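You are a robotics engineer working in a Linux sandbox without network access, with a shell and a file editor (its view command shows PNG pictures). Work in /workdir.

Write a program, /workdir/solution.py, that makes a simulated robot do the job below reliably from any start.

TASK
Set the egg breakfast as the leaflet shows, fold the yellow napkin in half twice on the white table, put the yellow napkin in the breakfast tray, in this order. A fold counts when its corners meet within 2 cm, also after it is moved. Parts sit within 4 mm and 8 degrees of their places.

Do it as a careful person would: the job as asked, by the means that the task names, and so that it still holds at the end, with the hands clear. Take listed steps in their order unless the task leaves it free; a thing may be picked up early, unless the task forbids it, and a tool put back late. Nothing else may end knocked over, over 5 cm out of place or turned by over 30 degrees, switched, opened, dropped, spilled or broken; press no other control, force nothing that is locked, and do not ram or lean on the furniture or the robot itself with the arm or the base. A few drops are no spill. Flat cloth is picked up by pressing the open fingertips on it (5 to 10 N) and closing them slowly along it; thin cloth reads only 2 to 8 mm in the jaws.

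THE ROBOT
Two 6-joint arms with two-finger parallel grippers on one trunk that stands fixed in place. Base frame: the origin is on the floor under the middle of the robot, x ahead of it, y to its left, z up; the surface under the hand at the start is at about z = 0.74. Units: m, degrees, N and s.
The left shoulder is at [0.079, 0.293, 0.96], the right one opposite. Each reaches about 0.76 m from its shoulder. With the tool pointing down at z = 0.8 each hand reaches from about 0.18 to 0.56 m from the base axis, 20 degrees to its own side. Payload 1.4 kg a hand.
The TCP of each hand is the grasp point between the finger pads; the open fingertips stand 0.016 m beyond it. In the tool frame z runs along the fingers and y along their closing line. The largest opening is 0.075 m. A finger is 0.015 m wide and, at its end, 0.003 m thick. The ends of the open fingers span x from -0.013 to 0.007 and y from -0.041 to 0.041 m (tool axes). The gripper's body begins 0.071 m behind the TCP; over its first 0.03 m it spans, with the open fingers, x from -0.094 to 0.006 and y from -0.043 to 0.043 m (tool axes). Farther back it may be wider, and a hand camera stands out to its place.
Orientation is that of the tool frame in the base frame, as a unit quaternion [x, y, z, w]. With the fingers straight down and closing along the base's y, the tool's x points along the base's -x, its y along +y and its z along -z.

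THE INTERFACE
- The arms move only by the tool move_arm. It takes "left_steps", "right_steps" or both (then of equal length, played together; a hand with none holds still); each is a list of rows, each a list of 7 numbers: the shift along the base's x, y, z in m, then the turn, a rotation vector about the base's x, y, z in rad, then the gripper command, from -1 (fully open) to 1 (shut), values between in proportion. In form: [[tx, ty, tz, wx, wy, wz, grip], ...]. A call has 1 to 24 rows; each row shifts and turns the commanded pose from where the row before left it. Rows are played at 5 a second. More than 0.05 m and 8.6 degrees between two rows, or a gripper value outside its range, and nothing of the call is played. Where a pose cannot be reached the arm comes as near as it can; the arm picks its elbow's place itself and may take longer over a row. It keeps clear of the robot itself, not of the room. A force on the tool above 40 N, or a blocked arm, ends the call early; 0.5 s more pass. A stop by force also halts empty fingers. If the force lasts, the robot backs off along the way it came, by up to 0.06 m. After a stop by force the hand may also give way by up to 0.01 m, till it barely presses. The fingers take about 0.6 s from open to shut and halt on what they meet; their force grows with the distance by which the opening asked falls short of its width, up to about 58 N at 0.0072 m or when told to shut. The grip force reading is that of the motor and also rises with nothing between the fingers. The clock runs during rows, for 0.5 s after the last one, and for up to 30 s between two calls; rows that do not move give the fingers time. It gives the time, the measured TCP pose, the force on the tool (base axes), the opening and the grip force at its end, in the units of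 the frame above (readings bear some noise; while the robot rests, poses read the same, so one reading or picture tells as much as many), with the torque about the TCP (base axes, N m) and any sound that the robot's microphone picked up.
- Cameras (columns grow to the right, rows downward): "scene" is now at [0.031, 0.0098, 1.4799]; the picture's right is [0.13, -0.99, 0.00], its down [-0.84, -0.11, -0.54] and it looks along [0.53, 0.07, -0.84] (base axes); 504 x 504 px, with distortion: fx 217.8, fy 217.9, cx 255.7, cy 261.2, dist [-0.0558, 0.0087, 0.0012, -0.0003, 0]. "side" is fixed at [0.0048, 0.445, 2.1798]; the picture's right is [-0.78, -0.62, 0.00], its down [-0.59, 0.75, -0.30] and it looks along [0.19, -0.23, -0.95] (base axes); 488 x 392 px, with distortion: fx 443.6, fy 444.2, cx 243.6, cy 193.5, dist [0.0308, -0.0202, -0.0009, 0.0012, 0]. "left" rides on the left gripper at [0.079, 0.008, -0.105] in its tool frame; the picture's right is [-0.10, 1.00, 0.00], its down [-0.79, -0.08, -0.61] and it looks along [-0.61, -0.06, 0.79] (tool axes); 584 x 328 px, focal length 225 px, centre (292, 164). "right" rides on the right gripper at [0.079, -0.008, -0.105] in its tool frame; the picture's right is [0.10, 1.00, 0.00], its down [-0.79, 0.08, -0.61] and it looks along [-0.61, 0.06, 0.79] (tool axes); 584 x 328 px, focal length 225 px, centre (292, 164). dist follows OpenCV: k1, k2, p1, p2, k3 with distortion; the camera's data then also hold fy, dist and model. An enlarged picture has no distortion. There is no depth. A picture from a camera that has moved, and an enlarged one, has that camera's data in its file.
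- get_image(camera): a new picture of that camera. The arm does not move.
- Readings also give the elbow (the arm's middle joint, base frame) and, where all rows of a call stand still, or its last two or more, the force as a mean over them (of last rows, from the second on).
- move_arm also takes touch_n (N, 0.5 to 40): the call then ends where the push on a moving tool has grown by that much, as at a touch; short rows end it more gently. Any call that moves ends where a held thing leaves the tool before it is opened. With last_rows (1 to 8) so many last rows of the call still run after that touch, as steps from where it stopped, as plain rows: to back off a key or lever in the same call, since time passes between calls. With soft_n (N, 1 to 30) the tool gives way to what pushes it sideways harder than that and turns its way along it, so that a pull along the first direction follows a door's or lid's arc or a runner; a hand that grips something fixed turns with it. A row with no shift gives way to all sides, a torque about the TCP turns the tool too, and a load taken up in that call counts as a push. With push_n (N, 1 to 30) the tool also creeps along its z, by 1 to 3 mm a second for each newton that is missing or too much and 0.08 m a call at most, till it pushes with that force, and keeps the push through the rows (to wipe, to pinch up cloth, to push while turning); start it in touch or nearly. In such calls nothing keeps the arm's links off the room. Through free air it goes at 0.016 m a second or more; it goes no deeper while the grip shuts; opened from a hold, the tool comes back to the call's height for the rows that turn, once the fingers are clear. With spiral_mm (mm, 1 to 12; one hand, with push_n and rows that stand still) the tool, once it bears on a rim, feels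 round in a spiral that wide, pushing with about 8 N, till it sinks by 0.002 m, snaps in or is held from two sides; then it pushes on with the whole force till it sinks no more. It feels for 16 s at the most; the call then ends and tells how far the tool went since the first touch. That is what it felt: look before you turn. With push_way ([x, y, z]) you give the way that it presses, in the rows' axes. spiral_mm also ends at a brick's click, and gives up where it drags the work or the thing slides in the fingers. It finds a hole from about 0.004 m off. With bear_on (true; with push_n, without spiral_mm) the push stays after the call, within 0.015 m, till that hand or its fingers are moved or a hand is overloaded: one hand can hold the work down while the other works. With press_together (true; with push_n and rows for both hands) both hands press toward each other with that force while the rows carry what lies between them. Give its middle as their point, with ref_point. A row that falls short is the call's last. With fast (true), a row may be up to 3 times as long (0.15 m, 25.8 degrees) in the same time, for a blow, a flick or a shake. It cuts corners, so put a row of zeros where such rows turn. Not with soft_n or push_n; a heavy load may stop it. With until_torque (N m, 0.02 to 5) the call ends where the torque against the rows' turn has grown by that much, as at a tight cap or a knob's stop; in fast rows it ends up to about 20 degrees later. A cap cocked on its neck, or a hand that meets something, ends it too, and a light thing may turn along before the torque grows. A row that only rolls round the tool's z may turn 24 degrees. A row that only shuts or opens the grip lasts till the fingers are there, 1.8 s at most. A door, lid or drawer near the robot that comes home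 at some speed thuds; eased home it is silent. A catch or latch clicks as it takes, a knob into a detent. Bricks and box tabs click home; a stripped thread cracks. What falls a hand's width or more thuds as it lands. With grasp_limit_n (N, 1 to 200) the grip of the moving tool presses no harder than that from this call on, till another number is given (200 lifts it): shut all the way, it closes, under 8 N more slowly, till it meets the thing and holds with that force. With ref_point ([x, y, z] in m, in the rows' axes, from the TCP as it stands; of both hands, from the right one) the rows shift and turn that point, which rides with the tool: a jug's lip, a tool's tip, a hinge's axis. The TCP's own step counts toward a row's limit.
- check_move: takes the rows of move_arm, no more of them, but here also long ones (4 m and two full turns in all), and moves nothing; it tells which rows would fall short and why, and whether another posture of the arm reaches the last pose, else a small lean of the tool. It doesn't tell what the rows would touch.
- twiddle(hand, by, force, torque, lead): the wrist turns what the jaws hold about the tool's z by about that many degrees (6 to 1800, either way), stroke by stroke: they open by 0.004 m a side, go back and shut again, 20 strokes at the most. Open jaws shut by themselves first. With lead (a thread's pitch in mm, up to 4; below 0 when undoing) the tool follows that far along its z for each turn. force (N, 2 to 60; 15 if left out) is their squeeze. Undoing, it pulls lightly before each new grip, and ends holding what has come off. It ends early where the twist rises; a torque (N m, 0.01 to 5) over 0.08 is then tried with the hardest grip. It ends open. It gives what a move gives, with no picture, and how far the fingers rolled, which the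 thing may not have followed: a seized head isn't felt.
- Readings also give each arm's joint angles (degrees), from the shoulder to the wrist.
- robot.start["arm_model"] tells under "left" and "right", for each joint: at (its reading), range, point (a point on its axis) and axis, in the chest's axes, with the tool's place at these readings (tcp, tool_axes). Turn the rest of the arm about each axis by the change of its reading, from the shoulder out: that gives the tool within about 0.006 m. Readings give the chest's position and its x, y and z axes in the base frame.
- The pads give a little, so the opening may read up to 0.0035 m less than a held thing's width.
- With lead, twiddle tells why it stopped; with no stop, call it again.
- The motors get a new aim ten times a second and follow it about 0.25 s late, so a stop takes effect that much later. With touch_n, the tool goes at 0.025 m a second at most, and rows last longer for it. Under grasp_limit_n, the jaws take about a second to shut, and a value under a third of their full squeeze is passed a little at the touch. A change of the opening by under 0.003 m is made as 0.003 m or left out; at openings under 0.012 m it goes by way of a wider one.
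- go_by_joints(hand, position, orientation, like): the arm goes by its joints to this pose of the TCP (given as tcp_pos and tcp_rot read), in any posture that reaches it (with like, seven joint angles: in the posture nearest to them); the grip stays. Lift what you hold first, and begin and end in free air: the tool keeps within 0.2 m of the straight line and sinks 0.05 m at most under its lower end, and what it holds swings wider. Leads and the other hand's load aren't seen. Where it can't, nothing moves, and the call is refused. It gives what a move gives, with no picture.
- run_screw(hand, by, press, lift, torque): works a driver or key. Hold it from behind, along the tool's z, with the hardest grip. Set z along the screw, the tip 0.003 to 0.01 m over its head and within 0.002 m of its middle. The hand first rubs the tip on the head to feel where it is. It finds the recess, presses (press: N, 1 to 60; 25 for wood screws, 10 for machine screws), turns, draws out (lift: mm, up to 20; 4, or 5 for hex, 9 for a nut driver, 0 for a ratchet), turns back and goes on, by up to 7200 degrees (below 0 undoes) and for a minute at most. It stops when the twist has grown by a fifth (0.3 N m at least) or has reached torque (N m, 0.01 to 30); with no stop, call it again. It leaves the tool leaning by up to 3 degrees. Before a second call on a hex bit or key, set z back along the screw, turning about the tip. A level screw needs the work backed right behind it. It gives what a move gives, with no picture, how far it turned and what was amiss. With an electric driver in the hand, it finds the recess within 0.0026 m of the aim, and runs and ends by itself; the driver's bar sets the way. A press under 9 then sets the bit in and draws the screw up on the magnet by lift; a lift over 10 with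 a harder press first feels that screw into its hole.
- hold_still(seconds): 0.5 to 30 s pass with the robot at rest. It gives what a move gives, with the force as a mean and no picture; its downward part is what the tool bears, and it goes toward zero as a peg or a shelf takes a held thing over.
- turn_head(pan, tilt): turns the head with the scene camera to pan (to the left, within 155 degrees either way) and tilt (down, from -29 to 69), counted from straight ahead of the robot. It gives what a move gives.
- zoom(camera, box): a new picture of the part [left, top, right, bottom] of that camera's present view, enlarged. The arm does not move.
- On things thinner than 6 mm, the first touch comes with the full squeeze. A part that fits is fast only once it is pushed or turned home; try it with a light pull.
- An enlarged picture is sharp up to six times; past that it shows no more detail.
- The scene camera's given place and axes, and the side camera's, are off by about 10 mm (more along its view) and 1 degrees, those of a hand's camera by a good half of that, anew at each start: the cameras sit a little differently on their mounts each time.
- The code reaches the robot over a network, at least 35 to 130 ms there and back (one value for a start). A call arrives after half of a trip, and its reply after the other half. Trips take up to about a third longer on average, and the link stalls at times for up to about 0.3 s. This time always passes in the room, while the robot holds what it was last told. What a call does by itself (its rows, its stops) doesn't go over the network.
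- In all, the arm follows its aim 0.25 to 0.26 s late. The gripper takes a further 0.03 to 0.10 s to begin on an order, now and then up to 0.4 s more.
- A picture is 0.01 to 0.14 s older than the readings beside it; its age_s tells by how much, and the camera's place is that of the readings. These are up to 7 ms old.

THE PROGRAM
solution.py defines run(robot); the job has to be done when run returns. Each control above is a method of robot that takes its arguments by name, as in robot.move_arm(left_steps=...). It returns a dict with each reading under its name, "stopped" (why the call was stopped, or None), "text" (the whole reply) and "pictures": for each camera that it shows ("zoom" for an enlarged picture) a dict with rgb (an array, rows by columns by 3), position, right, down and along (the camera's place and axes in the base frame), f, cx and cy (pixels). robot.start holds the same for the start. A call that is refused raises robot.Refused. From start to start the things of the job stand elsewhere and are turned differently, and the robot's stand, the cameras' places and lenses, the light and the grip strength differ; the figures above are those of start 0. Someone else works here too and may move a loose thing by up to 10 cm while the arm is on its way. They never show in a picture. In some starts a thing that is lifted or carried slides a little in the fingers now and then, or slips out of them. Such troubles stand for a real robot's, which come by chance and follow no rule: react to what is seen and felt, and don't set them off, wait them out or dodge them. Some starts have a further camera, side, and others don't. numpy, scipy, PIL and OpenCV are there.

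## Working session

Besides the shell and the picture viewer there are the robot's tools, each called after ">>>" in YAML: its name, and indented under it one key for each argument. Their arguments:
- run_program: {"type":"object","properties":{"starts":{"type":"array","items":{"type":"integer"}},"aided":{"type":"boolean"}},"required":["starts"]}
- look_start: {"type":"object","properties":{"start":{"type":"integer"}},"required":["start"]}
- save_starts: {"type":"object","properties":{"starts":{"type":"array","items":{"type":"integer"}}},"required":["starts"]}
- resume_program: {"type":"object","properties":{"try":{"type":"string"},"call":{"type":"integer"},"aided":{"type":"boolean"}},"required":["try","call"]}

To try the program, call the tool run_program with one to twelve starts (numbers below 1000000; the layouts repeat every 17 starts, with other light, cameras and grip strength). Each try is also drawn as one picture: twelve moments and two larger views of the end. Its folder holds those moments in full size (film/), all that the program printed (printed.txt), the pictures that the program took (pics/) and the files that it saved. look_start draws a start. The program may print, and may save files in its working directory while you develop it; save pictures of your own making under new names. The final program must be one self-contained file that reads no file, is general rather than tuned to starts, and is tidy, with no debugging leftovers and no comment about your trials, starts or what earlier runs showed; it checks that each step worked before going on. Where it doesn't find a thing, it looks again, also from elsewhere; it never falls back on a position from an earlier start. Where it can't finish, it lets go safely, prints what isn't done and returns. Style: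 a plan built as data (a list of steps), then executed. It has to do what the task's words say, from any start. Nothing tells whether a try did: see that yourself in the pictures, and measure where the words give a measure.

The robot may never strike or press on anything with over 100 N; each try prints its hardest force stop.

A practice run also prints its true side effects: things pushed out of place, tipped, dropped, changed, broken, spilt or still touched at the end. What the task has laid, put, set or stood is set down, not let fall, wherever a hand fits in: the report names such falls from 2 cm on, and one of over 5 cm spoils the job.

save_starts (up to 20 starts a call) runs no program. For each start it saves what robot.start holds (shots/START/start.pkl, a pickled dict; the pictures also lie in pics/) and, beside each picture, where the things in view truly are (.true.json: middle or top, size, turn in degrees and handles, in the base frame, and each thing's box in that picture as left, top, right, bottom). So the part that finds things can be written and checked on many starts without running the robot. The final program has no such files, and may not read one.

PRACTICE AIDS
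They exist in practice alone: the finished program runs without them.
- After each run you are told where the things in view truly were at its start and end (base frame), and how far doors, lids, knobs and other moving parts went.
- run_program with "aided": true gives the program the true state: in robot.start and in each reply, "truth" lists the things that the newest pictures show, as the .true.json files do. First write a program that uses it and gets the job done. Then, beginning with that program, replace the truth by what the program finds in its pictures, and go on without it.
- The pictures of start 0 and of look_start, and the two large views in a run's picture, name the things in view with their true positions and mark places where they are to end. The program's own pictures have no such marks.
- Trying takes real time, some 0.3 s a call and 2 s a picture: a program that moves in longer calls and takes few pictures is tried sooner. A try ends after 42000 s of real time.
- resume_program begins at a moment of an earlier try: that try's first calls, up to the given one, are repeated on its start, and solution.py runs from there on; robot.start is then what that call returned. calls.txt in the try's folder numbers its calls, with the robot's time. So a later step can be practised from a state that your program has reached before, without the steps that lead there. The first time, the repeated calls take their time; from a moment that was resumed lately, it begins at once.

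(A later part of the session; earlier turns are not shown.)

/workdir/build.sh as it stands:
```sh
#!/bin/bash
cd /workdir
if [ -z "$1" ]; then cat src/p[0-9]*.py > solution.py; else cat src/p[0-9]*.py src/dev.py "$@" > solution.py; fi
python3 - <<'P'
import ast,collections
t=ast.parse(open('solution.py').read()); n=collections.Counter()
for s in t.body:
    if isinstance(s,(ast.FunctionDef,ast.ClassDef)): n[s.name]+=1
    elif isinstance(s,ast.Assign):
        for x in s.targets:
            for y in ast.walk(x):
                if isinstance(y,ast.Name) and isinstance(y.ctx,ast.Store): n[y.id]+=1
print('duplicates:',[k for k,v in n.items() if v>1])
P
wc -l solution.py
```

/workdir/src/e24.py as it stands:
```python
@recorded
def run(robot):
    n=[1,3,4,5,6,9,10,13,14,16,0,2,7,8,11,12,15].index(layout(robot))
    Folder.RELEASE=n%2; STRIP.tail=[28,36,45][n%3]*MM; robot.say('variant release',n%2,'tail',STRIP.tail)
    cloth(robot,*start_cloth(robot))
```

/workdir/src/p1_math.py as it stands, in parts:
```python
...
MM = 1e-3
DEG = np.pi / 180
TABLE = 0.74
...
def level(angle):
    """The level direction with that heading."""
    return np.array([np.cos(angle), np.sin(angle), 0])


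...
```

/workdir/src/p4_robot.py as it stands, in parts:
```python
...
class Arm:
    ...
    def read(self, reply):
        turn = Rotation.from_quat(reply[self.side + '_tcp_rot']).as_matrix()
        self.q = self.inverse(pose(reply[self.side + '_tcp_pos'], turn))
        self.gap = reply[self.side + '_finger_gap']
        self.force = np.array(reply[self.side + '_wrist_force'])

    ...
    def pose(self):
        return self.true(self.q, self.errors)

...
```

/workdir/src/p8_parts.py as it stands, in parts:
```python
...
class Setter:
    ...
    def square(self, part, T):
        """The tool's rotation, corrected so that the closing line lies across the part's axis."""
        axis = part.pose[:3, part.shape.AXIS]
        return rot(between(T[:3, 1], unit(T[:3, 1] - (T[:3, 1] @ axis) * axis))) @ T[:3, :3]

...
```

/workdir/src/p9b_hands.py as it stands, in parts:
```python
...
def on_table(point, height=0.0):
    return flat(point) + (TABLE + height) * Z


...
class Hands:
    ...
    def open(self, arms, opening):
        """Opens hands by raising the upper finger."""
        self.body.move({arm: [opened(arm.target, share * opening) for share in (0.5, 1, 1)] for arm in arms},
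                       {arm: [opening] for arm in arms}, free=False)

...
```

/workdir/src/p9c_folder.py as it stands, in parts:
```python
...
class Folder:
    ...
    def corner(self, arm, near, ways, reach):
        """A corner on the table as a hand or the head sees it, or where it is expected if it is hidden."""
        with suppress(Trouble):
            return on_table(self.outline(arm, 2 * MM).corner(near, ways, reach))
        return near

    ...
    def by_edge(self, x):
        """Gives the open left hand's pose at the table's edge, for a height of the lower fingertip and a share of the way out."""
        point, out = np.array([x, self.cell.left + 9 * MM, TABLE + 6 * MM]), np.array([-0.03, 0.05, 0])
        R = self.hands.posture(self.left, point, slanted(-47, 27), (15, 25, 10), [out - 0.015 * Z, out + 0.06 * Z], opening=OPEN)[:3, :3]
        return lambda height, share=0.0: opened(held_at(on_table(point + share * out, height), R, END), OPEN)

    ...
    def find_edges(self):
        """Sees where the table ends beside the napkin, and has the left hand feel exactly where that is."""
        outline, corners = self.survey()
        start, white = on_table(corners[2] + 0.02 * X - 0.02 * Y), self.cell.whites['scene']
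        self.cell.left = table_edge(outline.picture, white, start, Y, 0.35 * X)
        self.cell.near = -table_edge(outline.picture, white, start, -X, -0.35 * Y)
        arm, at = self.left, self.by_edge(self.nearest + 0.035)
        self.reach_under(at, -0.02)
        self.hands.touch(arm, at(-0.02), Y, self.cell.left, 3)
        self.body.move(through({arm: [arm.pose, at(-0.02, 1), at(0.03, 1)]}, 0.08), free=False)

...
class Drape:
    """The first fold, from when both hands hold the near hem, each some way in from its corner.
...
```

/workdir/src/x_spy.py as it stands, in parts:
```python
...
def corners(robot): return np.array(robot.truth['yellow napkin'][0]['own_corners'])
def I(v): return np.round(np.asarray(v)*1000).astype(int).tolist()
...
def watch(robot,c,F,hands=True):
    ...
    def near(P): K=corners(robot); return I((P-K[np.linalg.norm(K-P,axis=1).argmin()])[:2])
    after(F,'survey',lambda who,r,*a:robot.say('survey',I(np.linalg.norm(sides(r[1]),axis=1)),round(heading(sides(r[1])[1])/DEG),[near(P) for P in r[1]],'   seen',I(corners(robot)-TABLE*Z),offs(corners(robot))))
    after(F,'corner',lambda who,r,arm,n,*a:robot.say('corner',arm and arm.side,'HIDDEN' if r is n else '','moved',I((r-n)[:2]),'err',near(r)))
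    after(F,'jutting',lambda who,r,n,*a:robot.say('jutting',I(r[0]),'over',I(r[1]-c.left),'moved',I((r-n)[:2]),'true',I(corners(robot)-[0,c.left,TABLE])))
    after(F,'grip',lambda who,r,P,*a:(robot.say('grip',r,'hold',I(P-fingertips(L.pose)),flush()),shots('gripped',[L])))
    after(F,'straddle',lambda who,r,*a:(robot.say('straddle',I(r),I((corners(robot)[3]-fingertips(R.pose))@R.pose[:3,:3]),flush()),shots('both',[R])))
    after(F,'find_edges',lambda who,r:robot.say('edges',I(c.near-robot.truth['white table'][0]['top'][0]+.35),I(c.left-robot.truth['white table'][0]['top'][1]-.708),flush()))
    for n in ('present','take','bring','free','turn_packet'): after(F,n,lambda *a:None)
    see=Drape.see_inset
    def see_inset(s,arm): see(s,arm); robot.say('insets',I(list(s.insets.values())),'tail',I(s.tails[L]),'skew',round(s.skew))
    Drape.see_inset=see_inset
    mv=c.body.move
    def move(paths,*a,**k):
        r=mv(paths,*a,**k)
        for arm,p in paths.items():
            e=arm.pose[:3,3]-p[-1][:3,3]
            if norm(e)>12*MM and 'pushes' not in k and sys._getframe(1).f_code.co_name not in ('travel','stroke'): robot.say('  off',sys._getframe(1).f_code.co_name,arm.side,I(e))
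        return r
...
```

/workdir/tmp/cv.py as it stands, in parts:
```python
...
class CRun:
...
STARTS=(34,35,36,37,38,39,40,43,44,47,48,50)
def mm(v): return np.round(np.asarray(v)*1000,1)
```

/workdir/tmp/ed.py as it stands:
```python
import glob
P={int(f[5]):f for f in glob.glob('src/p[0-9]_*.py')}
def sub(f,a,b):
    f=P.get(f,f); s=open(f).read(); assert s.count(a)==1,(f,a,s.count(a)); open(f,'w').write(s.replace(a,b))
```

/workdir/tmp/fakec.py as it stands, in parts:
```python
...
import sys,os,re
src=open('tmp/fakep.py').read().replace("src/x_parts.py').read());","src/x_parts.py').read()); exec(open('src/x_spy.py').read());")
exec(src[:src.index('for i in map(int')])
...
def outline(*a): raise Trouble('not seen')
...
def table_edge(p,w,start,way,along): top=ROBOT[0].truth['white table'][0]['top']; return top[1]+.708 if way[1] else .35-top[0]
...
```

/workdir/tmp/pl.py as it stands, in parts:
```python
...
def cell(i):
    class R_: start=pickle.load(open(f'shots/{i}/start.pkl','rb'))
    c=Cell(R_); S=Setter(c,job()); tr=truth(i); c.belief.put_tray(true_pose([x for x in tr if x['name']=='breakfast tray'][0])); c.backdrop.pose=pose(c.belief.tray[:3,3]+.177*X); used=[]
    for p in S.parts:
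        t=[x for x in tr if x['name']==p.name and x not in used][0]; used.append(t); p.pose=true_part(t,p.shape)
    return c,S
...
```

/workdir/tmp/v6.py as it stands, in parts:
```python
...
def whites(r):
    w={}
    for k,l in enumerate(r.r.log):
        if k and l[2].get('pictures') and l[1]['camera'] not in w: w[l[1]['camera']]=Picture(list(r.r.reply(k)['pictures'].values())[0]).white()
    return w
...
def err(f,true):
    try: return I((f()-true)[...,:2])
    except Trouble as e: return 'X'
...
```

View /workdir/tmp/m.png

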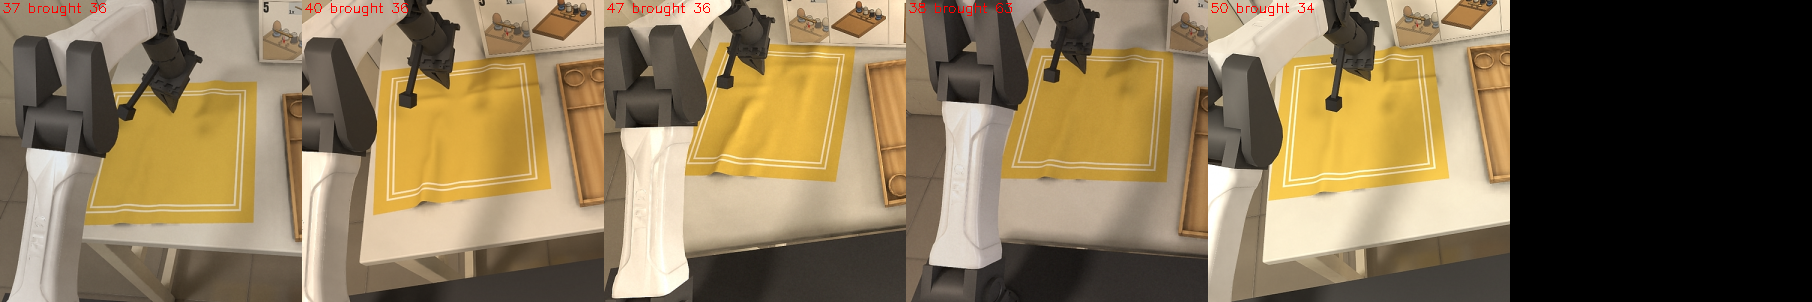

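```bash
cd /workdir && cat > /tmp/e.py <<'E'
exec(open('tmp/ed.py').read())
F='src/p9c_folder.py'
sub(F,'''        arm, at = self.left, self.by_edge(self.nearest''','''        self.cell.backdrop.pose[0, 3] = max(self.cell.backdrop.pose[0, 3], corners[:, 0].max() + 0.02)
        arm, at = self.left, self.by_edge(self.nearest''')
sub('src/x_spy.py',"see=Drape.see_inset\n","see=Drape.see0=getattr(Drape,'see0',Drape.see_inset)\n")
E
python3 /tmp/e.py; ./build.sh src/x_spy.py src/e24.py; python3 tmp/fakec.py src/e24.py 1 2 3 4 5 6 7 8 > tmp/a.txt 2>&1 & python3 tmp/fakec.py src/e24.py 9 10 11 12 13 14 15 16 > tmp/b.txt 2>&1; wait; cat tmp/a.txt tmp/b.txt | grep -vE "variant|edges|jutting|insets|bed " | sed -E 's/^\[([0-9]+) t=[0-9]+ r=[0-9]+\]/\1/' | grep -E "==|J|TROUBLE|Trace|Error|off" | cut -c1-170
```

```text
duplicates: []
2639 solution.py
== 1 25 s
== 2 17 s
== 3 14 s
== 4 19 s
== 5 18 s
== 6 15 s
== 7 19 s
== 8 24 s
== 9 13 s
== 10 14 s
== 11 16 s
== 12 17 s
== 13 16 s
== 14 15 s
== 15 16 s
== 16 16 s
```

```bash
cd /workdir && cat > tmp/v8.py <<'E'
sys_argv=__import__('sys').argv; sys_argv.append('x'); exec(open('tmp/v6.py').read())
for s in STARTS:
    r=CRun('023',s); r.w=whites(r); K=lambda k:r.D[k]['K']; k=r.at('start'); o=outline(r,k); Q=o.square(); st=on_table(Q[2]+.02*X-.02*Y)
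    out=[I((Q-K(k))[:,:2]),mm(table_edge(o.picture,r.w['scene'],st,Y,.35*X)-r.left-.008),mm(-table_edge(o.picture,r.w['scene'],st,-X,-.35*Y)-r.near+.01)]
    k=r.at('sail'); out+=['sail',err(lambda:outline(r,k,2*MM).corner(K(k)[3]+.01*X,(level(-140*DEG),),.06),K(k)[3]),I(K(k)[3,2]-TABLE)]
    print(s,*out)
E
python3 tmp/v8.py
```

```text
34 [[-3, 0], [-3, -3], [0, -4], [0, 0]] -0.8 -6.4 sail X 2
35 [[-3, 0], [-3, -2], [-1, -3], [-1, 0]] 0.3 -1.0 sail X 3
36 [[-3, 32], [-3, -1], [-1, -1], [0, 0]] 1.5 -0.7 sail X 3
37 [[-3, 1], [-2, -2], [0, -2], [1, 0]] 0.9 -0.8 sail X 3
38 [[-2, -2], [2, -4], [3, -2], [1, 0]] -0.3 3.4 sail X 4
39 [[-2, 0], [1, -3], [4, -2], [2, 0]] -0.3 1.8 sail X 2
40 [[-3, -1], [-4, -3], [-2, -4], [-1, -1]] 0.3 -1.7 sail X 1
43 [[-4, 2], [-5, -1], [-4, -3], [-1, -2]] -0.0 -3.3 sail X 4
44 [[-3, 0], [-2, -2], [0, -1], [-1, 1]] 0.4 -0.7 sail X 1
47 [[-4, 1], [-6, -2], [-2, -3], [-1, -1]] -0.8 0.5 sail X 5
48 [[-4, 1], [-7, -3], [-1, -3], [0, -1]] -0.7 -0.8 sail X 0
50 [[-2, 2], [-4, 0], [-1, -1], [-1, 0]] 1.5 -1.4 sail X 2
```

>>> run_program:
  starts: [119,120,121,122,123,124,125,128,129,132,133,135]
  aided: true

```text
start 119: the program ran to its end; ended at 196 s after 102 calls; force stops 0; side effects: none; picture: runs/028_start119/film.png
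truly, at the start (base frame, m): breakfast tray middle [0.46, -0.02, 0.751], turned -96.0 degrees; egg cup middle [0.412, -0.222, 0.765], turned -91.0 degrees; brown boiled egg middle [0.511, -0.377, 0.768], turned -163.0 degrees; egg cup middle [0.43, -0.411, 0.761], turned 118.0 degrees; white boiled egg middle [0.487, -0.224, 0.776], turned -91.0 degrees; salt shaker middle [0.562, -0.225, 0.772], turned -91.0 degrees; pepper shaker middle [0.561, -0.293, 0.772], turned -91.0 degrees; wooden egg spoon middle [0.331, -0.256, 0.756], turned -91.0 degrees; yellow napkin middle [0.44, 0.291, 0.742], its own corners [[0.619, 0.115, 0.74], [0.62, 0.469, 0.74], [0.26, 0.465, 0.74], [0.259, 0.116, 0.74]], 100% lying open; white table top [0.596, -0.19, 0.74], turned 90.0 degrees; breakfast tray top [0.403, -0.014, 0.746], turned -96.0 degrees; egg cup tray middle [0.436, -0.257, 0.748], turned -91.0 degrees
truly, at the end (base frame, m): breakfast tray middle [0.46, -0.025, 0.751], turned -96.0 degrees; egg cup middle [0.412, -0.222, 0.765], turned -91.0 degrees; brown boiled egg middle [0.511, -0.377, 0.768], turned -163.0 degrees; egg cup middle [0.43, -0.411, 0.761], turned 118.0 degrees; white boiled egg middle [0.487, -0.224, 0.776], turned -91.0 degrees; salt shaker middle [0.562, -0.225, 0.772], turned -91.0 degrees; pepper shaker middle [0.561, -0.293, 0.772], turned -91.0 degrees; wooden egg spoon middle [0.331, -0.256, 0.756], turned -91.0 degrees; yellow napkin middle [0.5, 0.373, 0.74], its own corners [[0.669, 0.185, 0.74], [0.689, 0.542, 0.735], [0.331, 0.542, 0.708], [0.31, 0.206, 0.74]], 100% lying open; white table top [0.596, -0.19, 0.74], turned 90.0 degrees; breakfast tray top [0.403, -0.019, 0.746], turned -96.0 degrees
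Traceback (most recent call last):
  File "solution.py", line 2547, in run
    try: fn(rec)
         ~~^^^^^
  File "solution.py", line 2639, in run
    cloth(robot,*start_cloth(robot))
    ~~~~~^^^^^^^^^^^^^^^^^^^^^^^^^^^
  File "solution.py", line 2632, in cloth
    F.free(); virtual(c); F.find_edges(); F.fold_once(); c.park(*c.body.arms); shots('FOLD 1'); F.fold_again(); c.park(*c.body.arms); shots('FOLD 2'); F.put_in_tray()
                                          ~~~~~~~~~~~^^
  File "solution.py", line 2319, in fold_once
    corner, other = self.take(self.bring, SHEET)[2:]
                    ~~~~~~~~~^^^^^^^^^^^^^^^^^^^
  File "solution.py", line 2587, in h
    try: r=f(*a,**k)
           ~^^^^^^^^
  File "solution.py", line 2313, in take
    raise Trouble('the napkin cannot be gripped')
<run_path>.Trouble: the napkin cannot be gripped

start 120: the program ran to its end; ended at 305 s after 177 calls; force stops 0; side effects: none; picture: runs/028_start120/film.png
truly, at the start (base frame, m): breakfast tray middle [0.444, -0.028, 0.751], turned -95.0 degrees; egg cup middle [0.431, -0.229, 0.765], turned -87.0 degrees; brown boiled egg middle [0.509, -0.293, 0.776], turned -87.0 degrees; egg cup middle [0.434, -0.297, 0.765], turned -87.0 degrees; white boiled egg middle [0.424, -0.413, 0.768], turned 34.0 degrees; salt shaker middle [0.58, -0.22, 0.772], turned -87.0 degrees; pepper shaker middle [0.584, -0.288, 0.772], turned -87.0 degrees; wooden egg spoon middle [0.353, -0.268, 0.756], turned -87.0 degrees; yellow napkin middle [0.444, 0.319, 0.742], its own corners [[0.623, 0.143, 0.74], [0.624, 0.496, 0.74], [0.264, 0.493, 0.74], [0.263, 0.144, 0.74]], 100% lying open; white table top [0.596, -0.19, 0.74], turned 90.0 degrees; breakfast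 tray top [0.387, -0.024, 0.746], turned -95.0 degrees; egg cup tray middle [0.457, -0.261, 0.748], turned -87.0 degrees
truly, at the end (base frame, m): breakfast tray middle [0.444, -0.028, 0.751], turned -95.0 degrees; egg cup middle [0.431, -0.229, 0.765], turned -87.0 degrees; brown boiled egg middle [0.509, -0.293, 0.776], turned -87.0 degrees; egg cup middle [0.434, -0.297, 0.765], turned -87.0 degrees; white boiled egg middle [0.424, -0.413, 0.768], turned 34.0 degrees; salt shaker middle [0.58, -0.22, 0.772], turned -87.0 degrees; pepper shaker middle [0.584, -0.288, 0.772], turned -87.0 degrees; wooden egg spoon middle [0.353, -0.268, 0.756], turned -87.0 degrees; yellow napkin middle [0.435, 0.491, 0.743], its own corners [[0.382, 0.555, 0.698], [0.383, 0.56, 0.732], [0.369, 0.552, 0.728], [0.385, 0.56, 0.717]], 22% lying open; white table top [0.596, -0.19, 0.74], turned 90.0 degrees; breakfast tray top [0.387, -0.024, 0.746], turned -95.0 degrees
Traceback (most recent call last):
  File "solution.py", line 2547, in run
    try: fn(rec)
         ~~^^^^^
  File "solution.py", line 2639, in run
    cloth(robot,*start_cloth(robot))
    ~~~~~^^^^^^^^^^^^^^^^^^^^^^^^^^^
  File "solution.py", line 2632, in cloth
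    F.free(); virtual(c); F.find_edges(); F.fold_once(); c.park(*c.body.arms); shots('FOLD 1'); F.fold_again(); c.park(*c.body.arms); shots('FOLD 2'); F.put_in_tray()
                                                                                                                                                       ~~~~~~~~~~~~~^^
  File "solution.py", line 2395, in put_in_tray
    corners, arm, tray = self.take(self.turn_packet, PACKET), self.left, self.belief.tray
                         ~~~~~~~~~^^^^^^^^^^^^^^^^^^^^^^^^^^
  File "solution.py", line 2587, in h
    try: r=f(*a,**k)
           ~^^^^^^^^
  File "solution.py", line 2313, in take
    raise Trouble('the napkin cannot be gripped')
<run_path>.Trouble: the napkin cannot be gripped

start 121: the program ran to its end; ended at 158 s after 81 calls; force stops 0; side effects: none; picture: runs/028_start121/film.png
truly, at the start (base frame, m): breakfast tray middle [0.522, -0.155, 0.751], turned -84.0 degrees; egg cup middle [0.528, -0.554, 0.761], turned 168.0 degrees; brown boiled egg middle [0.538, -0.445, 0.776], turned -94.0 degrees; egg cup middle [0.465, -0.41, 0.765], turned 130.0 degrees; white boiled egg middle [0.542, -0.377, 0.776], turned -94.0 degrees; salt shaker middle [0.617, -0.382, 0.772], turned -94.0 degrees; pepper shaker middle [0.613, -0.45, 0.772], turned -94.0 degrees; wooden egg spoon middle [0.385, -0.401, 0.756], turned -94.0 degrees; yellow napkin middle [0.515, 0.129, 0.742], its own corners [[0.693, -0.049, 0.74], [0.696, 0.305, 0.74], [0.336, 0.304, 0.74], [0.333, -0.045, 0.74]], 100% lying open; white table top [0.646, -0.34, 0.74], turned 90.0 degrees; breakfast tray top [0.465, -0.162, 0.746], turned -84.0 degrees; egg cup tray middle [0.49, -0.407, 0.748], turned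 -94.0 degrees
truly, at the end (base frame, m): breakfast tray middle [0.524, -0.163, 0.751], turned -83.0 degrees; egg cup middle [0.528, -0.554, 0.761], turned 168.0 degrees; brown boiled egg middle [0.538, -0.445, 0.776], turned -94.0 degrees; egg cup middle [0.465, -0.41, 0.765], turned 130.0 degrees; white boiled egg middle [0.542, -0.377, 0.776], turned -94.0 degrees; salt shaker middle [0.617, -0.382, 0.772], turned -94.0 degrees; pepper shaker middle [0.613, -0.45, 0.772], turned -94.0 degrees; wooden egg spoon middle [0.385, -0.401, 0.756], turned -94.0 degrees; yellow napkin middle [0.509, 0.208, 0.74], its own corners [[0.676, 0.016, 0.74], [0.702, 0.373, 0.74], [0.344, 0.398, 0.73], [0.317, 0.042, 0.74]], 100% lying open; white table top [0.646, -0.34, 0.74], turned 90.0 degrees; breakfast tray top [0.467, -0.17, 0.746], turned -83.0 degrees
Traceback (most recent call last):
  File "solution.py", line 2547, in run
    try: fn(rec)
         ~~^^^^^
  File "solution.py", line 2639, in run
    cloth(robot,*start_cloth(robot))
    ~~~~~^^^^^^^^^^^^^^^^^^^^^^^^^^^
  File "solution.py", line 2632, in cloth
    F.free(); virtual(c); F.find_edges(); F.fold_once(); c.park(*c.body.arms); shots('FOLD 1'); F.fold_again(); c.park(*c.body.arms); shots('FOLD 2'); F.put_in_tray()
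                                          ~~~~~~~~~~~^^
  File "solution.py", line 2319, in fold_once
    corner, other = self.take(self.bring, SHEET)[2:]
                    ~~~~~~~~~^^^^^^^^^^^^^^^^^^^
  File "solution.py", line 2587, in h
    try: r=f(*a,**k)
           ~^^^^^^^^
  File "solution.py", line 2313, in take
    raise Trouble('the napkin cannot be gripped')
<run_path>.Trouble: the napkin cannot be gripped

start 122: the program ran to its end; ended at 314 s after 183 calls; force stops 0; side effects: none; picture: runs/028_start122/film.png
truly, at the start (base frame, m): breakfast tray middle [0.502, -0.083, 0.751], turned -82.0 degrees; egg cup middle [0.483, -0.276, 0.765], turned -90.0 degrees; brown boiled egg middle [0.47, -0.344, 0.772], turned -161.0 degrees; egg cup middle [0.489, -0.45, 0.761], turned -88.0 degrees; white boiled egg middle [0.558, -0.276, 0.776], turned -90.0 degrees; salt shaker middle [0.633, -0.276, 0.772], turned -90.0 degrees; pepper shaker middle [0.633, -0.344, 0.772], turned -90.0 degrees; wooden egg spoon middle [0.403, -0.311, 0.756], turned -90.0 degrees; yellow napkin middle [0.484, 0.279, 0.742], its own corners [[0.669, 0.109, 0.74], [0.657, 0.463, 0.74], [0.298, 0.447, 0.74], [0.309, 0.098, 0.74]], 100% lying open; white table top [0.646, -0.24, 0.74], turned 90.0 degrees; breakfast tray top [0.445, -0.091, 0.746], turned -82.0 degrees; egg cup tray middle [0.508, -0.31, 0.748], turned -90.0 degrees
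truly, at the end (base frame, m): breakfast tray middle [0.502, -0.083, 0.751], turned -82.0 degrees; egg cup middle [0.483, -0.276, 0.765], turned -90.0 degrees; brown boiled egg middle [0.47, -0.344, 0.772], turned -161.0 degrees; egg cup middle [0.489, -0.45, 0.761], turned -88.0 degrees; white boiled egg middle [0.558, -0.276, 0.776], turned -90.0 degrees; salt shaker middle [0.633, -0.276, 0.772], turned -90.0 degrees; pepper shaker middle [0.633, -0.344, 0.772], turned -90.0 degrees; wooden egg spoon middle [0.403, -0.311, 0.756], turned -90.0 degrees; yellow napkin middle [0.422, 0.415, 0.745], its own corners [[0.371, 0.507, 0.724], [0.361, 0.481, 0.758], [0.356, 0.514, 0.735], [0.387, 0.499, 0.734]], 24% lying open; white table top [0.646, -0.24, 0.74], turned 90.0 degrees; breakfast tray top [0.445, -0.091, 0.746], turned -82.0 degrees
Traceback (most recent call last):
  File "solution.py", line 2547, in run
    try: fn(rec)
         ~~^^^^^
  File "solution.py", line 2639, in run
    cloth(robot,*start_cloth(robot))
    ~~~~~^^^^^^^^^^^^^^^^^^^^^^^^^^^
  File "solution.py", line 2632, in cloth
    F.free(); virtual(c); F.find_edges(); F.fold_once(); c.park(*c.body.arms); shots('FOLD 1'); F.fold_again(); c.park(*c.body.arms); shots('FOLD 2'); F.put_in_tray()
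                                                                                                                                                       ~~~~~~~~~~~~~^^
  File "solution.py", line 2395, in put_in_tray
    corners, arm, tray = self.take(self.turn_packet, PACKET), self.left, self.belief.tray
                         ~~~~~~~~~^^^^^^^^^^^^^^^^^^^^^^^^^^
  File "solution.py", line 2587, in h
    try: r=f(*a,**k)
           ~^^^^^^^^
  File "solution.py", line 2313, in take
    raise Trouble('the napkin cannot be gripped')
<run_path>.Trouble: the napkin cannot be gripped

start 123: the program ran to its end; ended at 199 s after 104 calls; force stops 0; side effects: none; picture: runs/028_start123/film.png
truly, at the start (base frame, m): breakfast tray middle [0.393, -0.063, 0.751], turned -92.0 degrees; egg cup middle [0.384, -0.296, 0.765], turned 29.0 degrees; brown boiled egg middle [0.45, -0.438, 0.768], turned 110.0 degrees; egg cup middle [0.37, -0.423, 0.761], turned -35.0 degrees; white boiled egg middle [0.461, -0.27, 0.776], turned -89.0 degrees; salt shaker middle [0.536, -0.268, 0.772], turned -89.0 degrees; pepper shaker middle [0.537, -0.336, 0.772], turned -89.0 degrees; wooden egg spoon middle [0.306, -0.308, 0.756], turned -89.0 degrees; yellow napkin middle [0.409, 0.259, 0.742], its own corners [[0.607, 0.104, 0.74], [0.567, 0.456, 0.74], [0.21, 0.412, 0.74], [0.249, 0.064, 0.74]], 100% lying open; white table top [0.546, -0.24, 0.74], turned 90.0 degrees; breakfast tray top [0.336, -0.061, 0.746], turned -92.0 degrees; egg cup tray middle [0.411, -0.305, 0.748], turned -89.0 degrees
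truly, at the end (base frame, m): breakfast tray middle [0.392, -0.067, 0.751], turned -91.0 degrees; egg cup middle [0.384, -0.296, 0.765], turned 29.0 degrees; brown boiled egg middle [0.45, -0.438, 0.768], turned 110.0 degrees; egg cup middle [0.37, -0.423, 0.761], turned -35.0 degrees; white boiled egg middle [0.461, -0.27, 0.776], turned -89.0 degrees; salt shaker middle [0.536, -0.268, 0.772], turned -89.0 degrees; pepper shaker middle [0.537, -0.336, 0.772], turned -89.0 degrees; wooden egg spoon middle [0.306, -0.308, 0.756], turned -89.0 degrees; yellow napkin middle [0.498, 0.321, 0.74], its own corners [[0.666, 0.142, 0.74], [0.68, 0.496, 0.73], [0.321, 0.497, 0.724], [0.316, 0.144, 0.74]], 100% lying open; white table top [0.546, -0.24, 0.74], turned 90.0 degrees; breakfast tray top [0.334, -0.066, 0.746], turned -91.0 degrees
Traceback (most recent call last):
  File "solution.py", line 2547, in run
    try: fn(rec)
         ~~^^^^^
  File "solution.py", line 2639, in run
    cloth(robot,*start_cloth(robot))
    ~~~~~^^^^^^^^^^^^^^^^^^^^^^^^^^^
  File "solution.py", line 2632, in cloth
    F.free(); virtual(c); F.find_edges(); F.fold_once(); c.park(*c.body.arms); shots('FOLD 1'); F.fold_again(); c.park(*c.body.arms); shots('FOLD 2'); F.put_in_tray()
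                                          ~~~~~~~~~~~^^
  File "solution.py", line 2319, in fold_once
    corner, other = self.take(self.bring, SHEET)[2:]
                    ~~~~~~~~~^^^^^^^^^^^^^^^^^^^
  File "solution.py", line 2587, in h
    try: r=f(*a,**k)
           ~^^^^^^^^
  File "solution.py", line 2313, in take
    raise Trouble('the napkin cannot be gripped')
<run_path>.Trouble: the napkin cannot be gripped

start 124: the program ran to its end; ended at 137 s after 66 calls; force stops 0; side effects: none; picture: runs/028_start124/film.png
truly, at the start (base frame, m): breakfast tray middle [0.479, -0.115, 0.751], turned -90.0 degrees; egg cup middle [0.425, -0.315, 0.765], turned -91.0 degrees; brown boiled egg middle [0.51, -0.504, 0.768], turned 26.0 degrees; egg cup middle [0.423, -0.383, 0.765], turned -91.0 degrees; white boiled egg middle [0.5, -0.317, 0.776], turned -91.0 degrees; salt shaker middle [0.575, -0.319, 0.772], turned -91.0 degrees; pepper shaker middle [0.573, -0.387, 0.772], turned -91.0 degrees; wooden egg spoon middle [0.344, -0.348, 0.756], turned -91.0 degrees; yellow napkin middle [0.443, 0.202, 0.742], its own corners [[0.612, 0.016, 0.74], [0.632, 0.369, 0.74], [0.273, 0.386, 0.74], [0.252, 0.038, 0.74]], 100% lying open; white table top [0.596, -0.29, 0.74], turned 90.0 degrees; breakfast tray top [0.421, -0.115, 0.746], turned -90.0 degrees; egg cup tray middle [0.449, -0.35, 0.748], turned -91.0 degrees
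truly, at the end (base frame, m): breakfast tray middle [0.479, -0.115, 0.751], turned -90.0 degrees; egg cup middle [0.425, -0.315, 0.765], turned -91.0 degrees; brown boiled egg middle [0.51, -0.504, 0.768], turned 26.0 degrees; egg cup middle [0.423, -0.383, 0.765], turned -91.0 degrees; white boiled egg middle [0.5, -0.317, 0.776], turned -91.0 degrees; salt shaker middle [0.575, -0.319, 0.772], turned -91.0 degrees; pepper shaker middle [0.573, -0.387, 0.772], turned -91.0 degrees; wooden egg spoon middle [0.344, -0.348, 0.756], turned -91.0 degrees; yellow napkin middle [0.51, 0.262, 0.741], its own corners [[0.68, 0.079, 0.74], [0.701, 0.427, 0.74], [0.343, 0.45, 0.726], [0.32, 0.094, 0.74]], 100% lying open; white table top [0.596, -0.29, 0.74], turned 90.0 degrees; breakfast tray top [0.421, -0.115, 0.746], turned -90.0 degrees
Traceback (most recent call last):
  File "solution.py", line 2547, in run
    try: fn(rec)
         ~~^^^^^
  File "solution.py", line 2639, in run
    cloth(robot,*start_cloth(robot))
    ~~~~~^^^^^^^^^^^^^^^^^^^^^^^^^^^
  File "solution.py", line 2632, in cloth
    F.free(); virtual(c); F.find_edges(); F.fold_once(); c.park(*c.body.arms); shots('FOLD 1'); F.fold_again(); c.park(*c.body.arms); shots('FOLD 2'); F.put_in_tray()
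                                          ~~~~~~~~~~~^^
  File "solution.py", line 2319, in fold_once
    corner, other = self.take(self.bring, SHEET)[2:]
                    ~~~~~~~~~^^^^^^^^^^^^^^^^^^^
  File "solution.py", line 2587, in h
    try: r=f(*a,**k)
           ~^^^^^^^^
  File "solution.py", line 2313, in take
    raise Trouble('the napkin cannot be gripped')
<run_path>.Trouble: the napkin cannot be gripped

start 125: the program ran to its end; ended at 320 s after 200 calls; force stops 0; side effects: none; picture: runs/028_start125/film.png
truly, at the start (base frame, m): breakfast tray middle [0.467, -0.162, 0.751], turned -89.0 degrees; egg cup middle [0.482, -0.537, 0.761], turned -26.0 degrees; brown boiled egg middle [0.508, -0.444, 0.776], turned -90.0 degrees; egg cup middle [0.407, -0.39, 0.765], turned 98.0 degrees; white boiled egg middle [0.407, -0.529, 0.768], turned 108.0 degrees; salt shaker middle [0.583, -0.376, 0.772], turned -90.0 degrees; pepper shaker middle [0.583, -0.444, 0.772], turned -90.0 degrees; wooden egg spoon middle [0.353, -0.41, 0.756], turned -90.0 degrees; yellow napkin middle [0.442, 0.173, 0.742], its own corners [[0.633, 0.011, 0.74], [0.608, 0.363, 0.74], [0.25, 0.334, 0.74], [0.274, -0.014, 0.74]], 100% lying open; white table top [0.596, -0.34, 0.74], turned 90.0 degrees; breakfast tray top [0.409, -0.162, 0.746], turned -89.0 degrees; egg cup tray middle [0.458, -0.41, 0.748], turned -90.0 degrees
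truly, at the end (base frame, m): breakfast tray middle [0.467, -0.162, 0.751], turned -89.0 degrees; egg cup middle [0.482, -0.537, 0.761], turned -26.0 degrees; brown boiled egg middle [0.508, -0.444, 0.776], turned -90.0 degrees; egg cup middle [0.407, -0.39, 0.765], turned 98.0 degrees; white boiled egg middle [0.407, -0.529, 0.768], turned 108.0 degrees; salt shaker middle [0.583, -0.376, 0.772], turned -90.0 degrees; pepper shaker middle [0.583, -0.444, 0.772], turned -90.0 degrees; wooden egg spoon middle [0.353, -0.41, 0.756], turned -90.0 degrees; yellow napkin middle [0.446, 0.316, 0.745], its own corners [[0.391, 0.402, 0.726], [0.404, 0.399, 0.763], [0.384, 0.408, 0.754], [0.39, 0.402, 0.727]], 24% lying open; white table top [0.596, -0.34, 0.74], turned 90.0 degrees; breakfast tray top [0.409, -0.162, 0.746], turned -89.0 degrees; egg cup tray middle [0.458, -0.41, 0.748], turned -90.0 degrees
Traceback (most recent call last):
  File "solution.py", line 2547, in run
    try: fn(rec)
         ~~^^^^^
  File "solution.py", line 2639, in run
    cloth(robot,*start_cloth(robot))
    ~~~~~^^^^^^^^^^^^^^^^^^^^^^^^^^^
  File "solution.py", line 2632, in cloth
    F.free(); virtual(c); F.find_edges(); F.fold_once(); c.park(*c.body.arms); shots('FOLD 1'); F.fold_again(); c.park(*c.body.arms); shots('FOLD 2'); F.put_in_tray()
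                                                                                                                                                       ~~~~~~~~~~~~~^^
  File "solution.py", line 2395, in put_in_tray
    corners, arm, tray = self.take(self.turn_packet, PACKET), self.left, self.belief.tray
                         ~~~~~~~~~^^^^^^^^^^^^^^^^^^^^^^^^^^
  File "solution.py", line 2587, in h
    try: r=f(*a,**k)
           ~^^^^^^^^
  File "solution.py", line 2313, in take
    raise Trouble('the napkin cannot be gripped')
<run_path>.Trouble: the napkin cannot be gripped

start 128: the program ran to its end; ended at 94 s after 46 calls; force stops 0; side effects: none; picture: runs/028_start128/film.png
truly, at the start (base frame, m): breakfast tray middle [0.526, -0.123, 0.751], turned -92.0 degrees; egg cup middle [0.513, -0.317, 0.765], turned -172.0 degrees; brown boiled egg middle [0.451, -0.481, 0.768], turned -64.0 degrees; egg cup middle [0.496, -0.393, 0.765], turned -89.0 degrees; white boiled egg middle [0.549, -0.484, 0.768], turned -4.0 degrees; salt shaker middle [0.645, -0.323, 0.772], turned -89.0 degrees; pepper shaker middle [0.646, -0.391, 0.772], turned -89.0 degrees; wooden egg spoon middle [0.416, -0.36, 0.756], turned -89.0 degrees; yellow napkin middle [0.529, 0.217, 0.742], its own corners [[0.695, 0.029, 0.74], [0.72, 0.382, 0.74], [0.361, 0.403, 0.74], [0.336, 0.055, 0.74]], 100% lying open; white table top [0.646, -0.29, 0.74], turned 90.0 degrees; breakfast tray top [0.469, -0.121, 0.746], turned -92.0 degrees; egg cup tray middle [0.521, -0.359, 0.748], turned -89.0 degrees
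truly, at the end (base frame, m): breakfast tray middle [0.526, -0.123, 0.751], turned -92.0 degrees; egg cup middle [0.513, -0.317, 0.765], turned -172.0 degrees; brown boiled egg middle [0.451, -0.481, 0.768], turned -64.0 degrees; egg cup middle [0.496, -0.393, 0.765], turned -89.0 degrees; white boiled egg middle [0.549, -0.484, 0.768], turned -4.0 degrees; salt shaker middle [0.645, -0.323, 0.772], turned -89.0 degrees; pepper shaker middle [0.646, -0.391, 0.772], turned -89.0 degrees; wooden egg spoon middle [0.416, -0.36, 0.756], turned -89.0 degrees; yellow napkin middle [0.522, 0.245, 0.741], its own corners [[0.678, 0.045, 0.74], [0.723, 0.401, 0.74], [0.366, 0.445, 0.735], [0.321, 0.089, 0.74]], 100% lying open; white table top [0.646, -0.29, 0.74], turned 90.0 degrees; breakfast tray top [0.469, -0.121, 0.746], turned -92.0 degrees
Traceback (most recent call last):
  File "solution.py", line 2547, in run
    try: fn(rec)
         ~~^^^^^
  File "solution.py", line 2639, in run
    cloth(robot,*start_cloth(robot))
    ~~~~~^^^^^^^^^^^^^^^^^^^^^^^^^^^
  File "solution.py", line 2632, in cloth
    F.free(); virtual(c); F.find_edges(); F.fold_once(); c.park(*c.body.arms); shots('FOLD 1'); F.fold_again(); c.park(*c.body.arms); shots('FOLD 2'); F.put_in_tray()
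                                          ~~~~~~~~~~~^^
  File "solution.py", line 2319, in fold_once
    corner, other = self.take(self.bring, SHEET)[2:]
                    ~~~~~~~~~^^^^^^^^^^^^^^^^^^^
  File "solution.py", line 2587, in h
    try: r=f(*a,**k)
           ~^^^^^^^^
  File "solution.py", line 2313, in take
    raise Trouble('the napkin cannot be gripped')
<run_path>.Trouble: the napkin cannot be gripped

start 129: the program ran to its end; ended at 94 s after 46 calls; force stops 1, the hardest at 40 N; side effects: none; picture: runs/028_start129/film.png
truly, at the start (base frame, m): breakfast tray middle [0.525, -0.217, 0.751], turned -93.0 degrees; egg cup middle [0.482, -0.416, 0.765], turned -89.0 degrees; brown boiled egg middle [0.56, -0.587, 0.768], turned 35.0 degrees; egg cup middle [0.452, -0.602, 0.761], turned 121.0 degrees; white boiled egg middle [0.512, -0.475, 0.772], turned -4.0 degrees; salt shaker middle [0.632, -0.412, 0.772], turned -89.0 degrees; pepper shaker middle [0.634, -0.48, 0.772], turned -89.0 degrees; wooden egg spoon middle [0.403, -0.453, 0.756], turned -89.0 degrees; yellow napkin middle [0.523, 0.123, 0.742], its own corners [[0.702, -0.053, 0.74], [0.703, 0.3, 0.74], [0.343, 0.298, 0.74], [0.341, -0.052, 0.74]], 100% lying open; white table top [0.646, -0.39, 0.74], turned 90.0 degrees; breakfast tray top [0.467, -0.214, 0.746], turned -93.0 degrees; egg cup tray middle [0.508, -0.45, 0.748], turned -89.0 degrees
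truly, at the end (base frame, m): breakfast tray middle [0.525, -0.217, 0.751], turned -93.0 degrees; egg cup middle [0.482, -0.416, 0.765], turned -89.0 degrees; brown boiled egg middle [0.56, -0.587, 0.768], turned 35.0 degrees; egg cup middle [0.452, -0.602, 0.761], turned 121.0 degrees; white boiled egg middle [0.512, -0.475, 0.772], turned -4.0 degrees; salt shaker middle [0.632, -0.412, 0.772], turned -89.0 degrees; pepper shaker middle [0.634, -0.48, 0.772], turned -89.0 degrees; wooden egg spoon middle [0.403, -0.453, 0.756], turned -89.0 degrees; yellow napkin middle [0.509, 0.153, 0.741], its own corners [[0.671, -0.042, 0.74], [0.706, 0.314, 0.74], [0.348, 0.349, 0.733], [0.312, -0.007, 0.74]], 100% lying open; white table top [0.646, -0.39, 0.74], turned 90.0 degrees; breakfast tray top [0.467, -0.214, 0.746], turned -93.0 degrees
Traceback (most recent call last):
  File "solution.py", line 2547, in run
    try: fn(rec)
         ~~^^^^^
  File "solution.py", line 2639, in run
    cloth(robot,*start_cloth(robot))
    ~~~~~^^^^^^^^^^^^^^^^^^^^^^^^^^^
  File "solution.py", line 2632, in cloth
    F.free(); virtual(c); F.find_edges(); F.fold_once(); c.park(*c.body.arms); shots('FOLD 1'); F.fold_again(); c.park(*c.body.arms); shots('FOLD 2'); F.put_in_tray()
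                                          ~~~~~~~~~~~^^
  File "solution.py", line 2319, in fold_once
    corner, other = self.take(self.bring, SHEET)[2:]
                    ~~~~~~~~~^^^^^^^^^^^^^^^^^^^
  File "solution.py", line 2587, in h
    try: r=f(*a,**k)
           ~^^^^^^^^
  File "solution.py", line 2313, in take
    raise Trouble('the napkin cannot be gripped')
<run_path>.Trouble: the napkin cannot be gripped

start 132: the program ran to its end; ended at 140 s after 69 calls; force stops 0; side effects: none; picture: runs/028_start132/film.png
truly, at the start (base frame, m): breakfast tray middle [0.41, -0.108, 0.751], turned 92.0 degrees; egg cup middle [0.356, -0.319, 0.765], turned -115.0 degrees; brown boiled egg middle [0.384, -0.514, 0.768], turned 157.0 degrees; egg cup middle [0.456, -0.465, 0.761], turned 6.0 degrees; white boiled egg middle [0.454, -0.322, 0.776], turned -92.0 degrees; salt shaker middle [0.529, -0.324, 0.772], turned -92.0 degrees; pepper shaker middle [0.527, -0.392, 0.772], turned -92.0 degrees; wooden egg spoon middle [0.298, -0.351, 0.756], turned -92.0 degrees; yellow napkin middle [0.421, 0.199, 0.742], its own corners [[0.6, 0.023, 0.74], [0.601, 0.376, 0.74], [0.24, 0.373, 0.74], [0.24, 0.024, 0.74]], 100% lying open; white table top [0.546, -0.29, 0.74], turned 90.0 degrees; breakfast tray top [0.467, -0.106, 0.746], turned 92.0 degrees; egg cup tray middle [0.403, -0.354, 0.748], turned -92.0 degrees
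truly, at the end (base frame, m): breakfast tray middle [0.41, -0.108, 0.751], turned 92.0 degrees; egg cup middle [0.356, -0.319, 0.765], turned -115.0 degrees; brown boiled egg middle [0.384, -0.514, 0.768], turned 157.0 degrees; egg cup middle [0.456, -0.465, 0.761], turned 6.0 degrees; white boiled egg middle [0.454, -0.322, 0.776], turned -92.0 degrees; salt shaker middle [0.529, -0.324, 0.772], turned -92.0 degrees; pepper shaker middle [0.527, -0.392, 0.772], turned -92.0 degrees; wooden egg spoon middle [0.298, -0.351, 0.756], turned -92.0 degrees; yellow napkin middle [0.519, 0.256, 0.741], its own corners [[0.646, 0.057, 0.74], [0.721, 0.406, 0.74], [0.366, 0.448, 0.722], [0.327, 0.098, 0.74]], 97% lying open; white table top [0.546, -0.29, 0.74], turned 90.0 degrees; breakfast tray top [0.467, -0.106, 0.746], turned 92.0 degrees; egg cup tray middle [0.403, -0.354, 0.748], turned -92.0 degrees
Traceback (most recent call last):
  File "solution.py", line 2547, in run
    try: fn(rec)
         ~~^^^^^
  File "solution.py", line 2639, in run
    cloth(robot,*start_cloth(robot))
    ~~~~~^^^^^^^^^^^^^^^^^^^^^^^^^^^
  File "solution.py", line 2632, in cloth
    F.free(); virtual(c); F.find_edges(); F.fold_once(); c.park(*c.body.arms); shots('FOLD 1'); F.fold_again(); c.park(*c.body.arms); shots('FOLD 2'); F.put_in_tray()
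                                          ~~~~~~~~~~~^^
  File "solution.py", line 2319, in fold_once
    corner, other = self.take(self.bring, SHEET)[2:]
                    ~~~~~~~~~^^^^^^^^^^^^^^^^^^^
  File "solution.py", line 2587, in h
    try: r=f(*a,**k)
           ~^^^^^^^^
  File "solution.py", line 2313, in take
    raise Trouble('the napkin cannot be gripped')
<run_path>.Trouble: the napkin cannot be gripped

start 133: the program ran to its end; ended at 305 s after 188 calls; force stops 0; side effects: none; picture: runs/028_start133/film.png
truly, at the start (base frame, m): breakfast tray middle [0.477, -0.071, 0.751], turned 92.0 degrees; egg cup middle [0.405, -0.352, 0.765], turned 90.0 degrees; brown boiled egg middle [0.398, -0.307, 0.765], turned 53.0 degrees; egg cup middle [0.5, -0.441, 0.761], turned 12.0 degrees; white boiled egg middle [0.428, -0.456, 0.768], turned -26.0 degrees; salt shaker middle [0.583, -0.276, 0.772], turned -90.0 degrees; pepper shaker middle [0.583, -0.344, 0.772], turned -90.0 degrees; wooden egg spoon middle [0.353, -0.311, 0.756], turned -90.0 degrees; yellow napkin middle [0.471, 0.249, 0.742], its own corners [[0.65, 0.073, 0.74], [0.651, 0.426, 0.74], [0.29, 0.423, 0.74], [0.29, 0.074, 0.74]], 100% lying open; white table top [0.596, -0.24, 0.74], turned 90.0 degrees; breakfast tray top [0.535, -0.069, 0.746], turned 92.0 degrees; egg cup tray middle [0.458, -0.31, 0.748], turned -90.0 degrees
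truly, at the end (base frame, m): breakfast tray middle [0.477, -0.071, 0.751], turned 92.0 degrees; egg cup middle [0.405, -0.352, 0.765], turned 90.0 degrees; brown boiled egg middle [0.398, -0.307, 0.765], turned 53.0 degrees; egg cup middle [0.5, -0.441, 0.761], turned 12.0 degrees; white boiled egg middle [0.428, -0.456, 0.768], turned -26.0 degrees; salt shaker middle [0.583, -0.276, 0.772], turned -90.0 degrees; pepper shaker middle [0.583, -0.344, 0.772], turned -90.0 degrees; wooden egg spoon middle [0.353, -0.311, 0.756], turned -90.0 degrees; yellow napkin middle [0.46, 0.332, 0.742], its own corners [[0.397, 0.152, 0.74], [0.382, 0.497, 0.716], [0.391, 0.491, 0.735], [0.403, 0.161, 0.759]], 45% lying open; white table top [0.596, -0.24, 0.74], turned 90.0 degrees; breakfast tray top [0.535, -0.069, 0.746], turned 92.0 degrees
Traceback (most recent call last):
  File "solution.py", line 2547, in run
    try: fn(rec)
         ~~^^^^^
  File "solution.py", line 2639, in run
    cloth(robot,*start_cloth(robot))
    ~~~~~^^^^^^^^^^^^^^^^^^^^^^^^^^^
  File "solution.py", line 2632, in cloth
    F.free(); virtual(c); F.find_edges(); F.fold_once(); c.park(*c.body.arms); shots('FOLD 1'); F.fold_again(); c.park(*c.body.arms); shots('FOLD 2'); F.put_in_tray()
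                                                                                                ~~~~~~~~~~~~^^
  File "solution.py", line 2358, in fold_again
    corner, other = self.take(lambda: self.folded(self.width, self.length / 2, 2 * MM), STRIP)[2:]
                    ~~~~~~~~~^^^^^^^^^^^^^^^^^^^^^^^^^^^^^^^^^^^^^^^^^^^^^^^^^^^^^^^^^^^^^^^^^
  File "solution.py", line 2587, in h
    try: r=f(*a,**k)
           ~^^^^^^^^
  File "solution.py", line 2313, in take
    raise Trouble('the napkin cannot be gripped')
<run_path>.Trouble: the napkin cannot be gripped

start 135: the program ran to its end; ended at 118 s after 57 calls; force stops 0; side effects: none; picture: runs/028_start135/film.png
truly, at the start (base frame, m): breakfast tray middle [0.495, -0.242, 0.751], turned -92.0 degrees; egg cup middle [0.439, -0.506, 0.765], turned 89.0 degrees; brown boiled egg middle [0.508, -0.494, 0.776], turned -90.0 degrees; egg cup middle [0.478, -0.614, 0.761], turned 131.0 degrees; white boiled egg middle [0.508, -0.426, 0.776], turned -90.0 degrees; salt shaker middle [0.583, -0.426, 0.772], turned -90.0 degrees; pepper shaker middle [0.583, -0.494, 0.772], turned -90.0 degrees; wooden egg spoon middle [0.353, -0.461, 0.756], turned -90.0 degrees; yellow napkin middle [0.473, 0.112, 0.742], its own corners [[0.623, -0.089, 0.74], [0.678, 0.26, 0.74], [0.321, 0.312, 0.74], [0.267, -0.033, 0.74]], 100% lying open; white table top [0.596, -0.39, 0.74], turned 90.0 degrees; breakfast tray top [0.437, -0.24, 0.746], turned -92.0 degrees; egg cup tray middle [0.458, -0.46, 0.748], turned -90.0 degrees
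truly, at the end (base frame, m): breakfast tray middle [0.495, -0.242, 0.751], turned -92.0 degrees; egg cup middle [0.439, -0.506, 0.765], turned 89.0 degrees; brown boiled egg middle [0.508, -0.494, 0.776], turned -90.0 degrees; egg cup middle [0.478, -0.614, 0.761], turned 131.0 degrees; white boiled egg middle [0.508, -0.426, 0.776], turned -90.0 degrees; salt shaker middle [0.583, -0.426, 0.772], turned -90.0 degrees; pepper shaker middle [0.583, -0.494, 0.772], turned -90.0 degrees; wooden egg spoon middle [0.353, -0.461, 0.756], turned -90.0 degrees; yellow napkin middle [0.516, 0.158, 0.741], its own corners [[0.685, -0.03, 0.74], [0.705, 0.328, 0.74], [0.346, 0.346, 0.734], [0.326, -0.01, 0.74]], 100% lying open; white table top [0.596, -0.39, 0.74], turned 90.0 degrees; breakfast tray top [0.437, -0.24, 0.746], turned -92.0 degrees; egg cup tray middle [0.458, -0.46, 0.748], turned -90.0 degrees
Traceback (most recent call last):
  File "solution.py", line 2547, in run
    try: fn(rec)
         ~~^^^^^
  File "solution.py", line 2639, in run
    cloth(robot,*start_cloth(robot))
    ~~~~~^^^^^^^^^^^^^^^^^^^^^^^^^^^
  File "solution.py", line 2632, in cloth
    F.free(); virtual(c); F.find_edges(); F.fold_once(); c.park(*c.body.arms); shots('FOLD 1'); F.fold_again(); c.park(*c.body.arms); shots('FOLD 2'); F.put_in_tray()
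                                          ~~~~~~~~~~~^^
  File "solution.py", line 2319, in fold_once
    corner, other = self.take(self.bring, SHEET)[2:]
                    ~~~~~~~~~^^^^^^^^^^^^^^^^^^^
  File "solution.py", line 2587, in h
    try: r=f(*a,**k)
           ~^^^^^^^^
  File "solution.py", line 2313, in take
    raise Trouble('the napkin cannot be gripped')
<run_path>.Trouble: the napkin cannot be gripped
```

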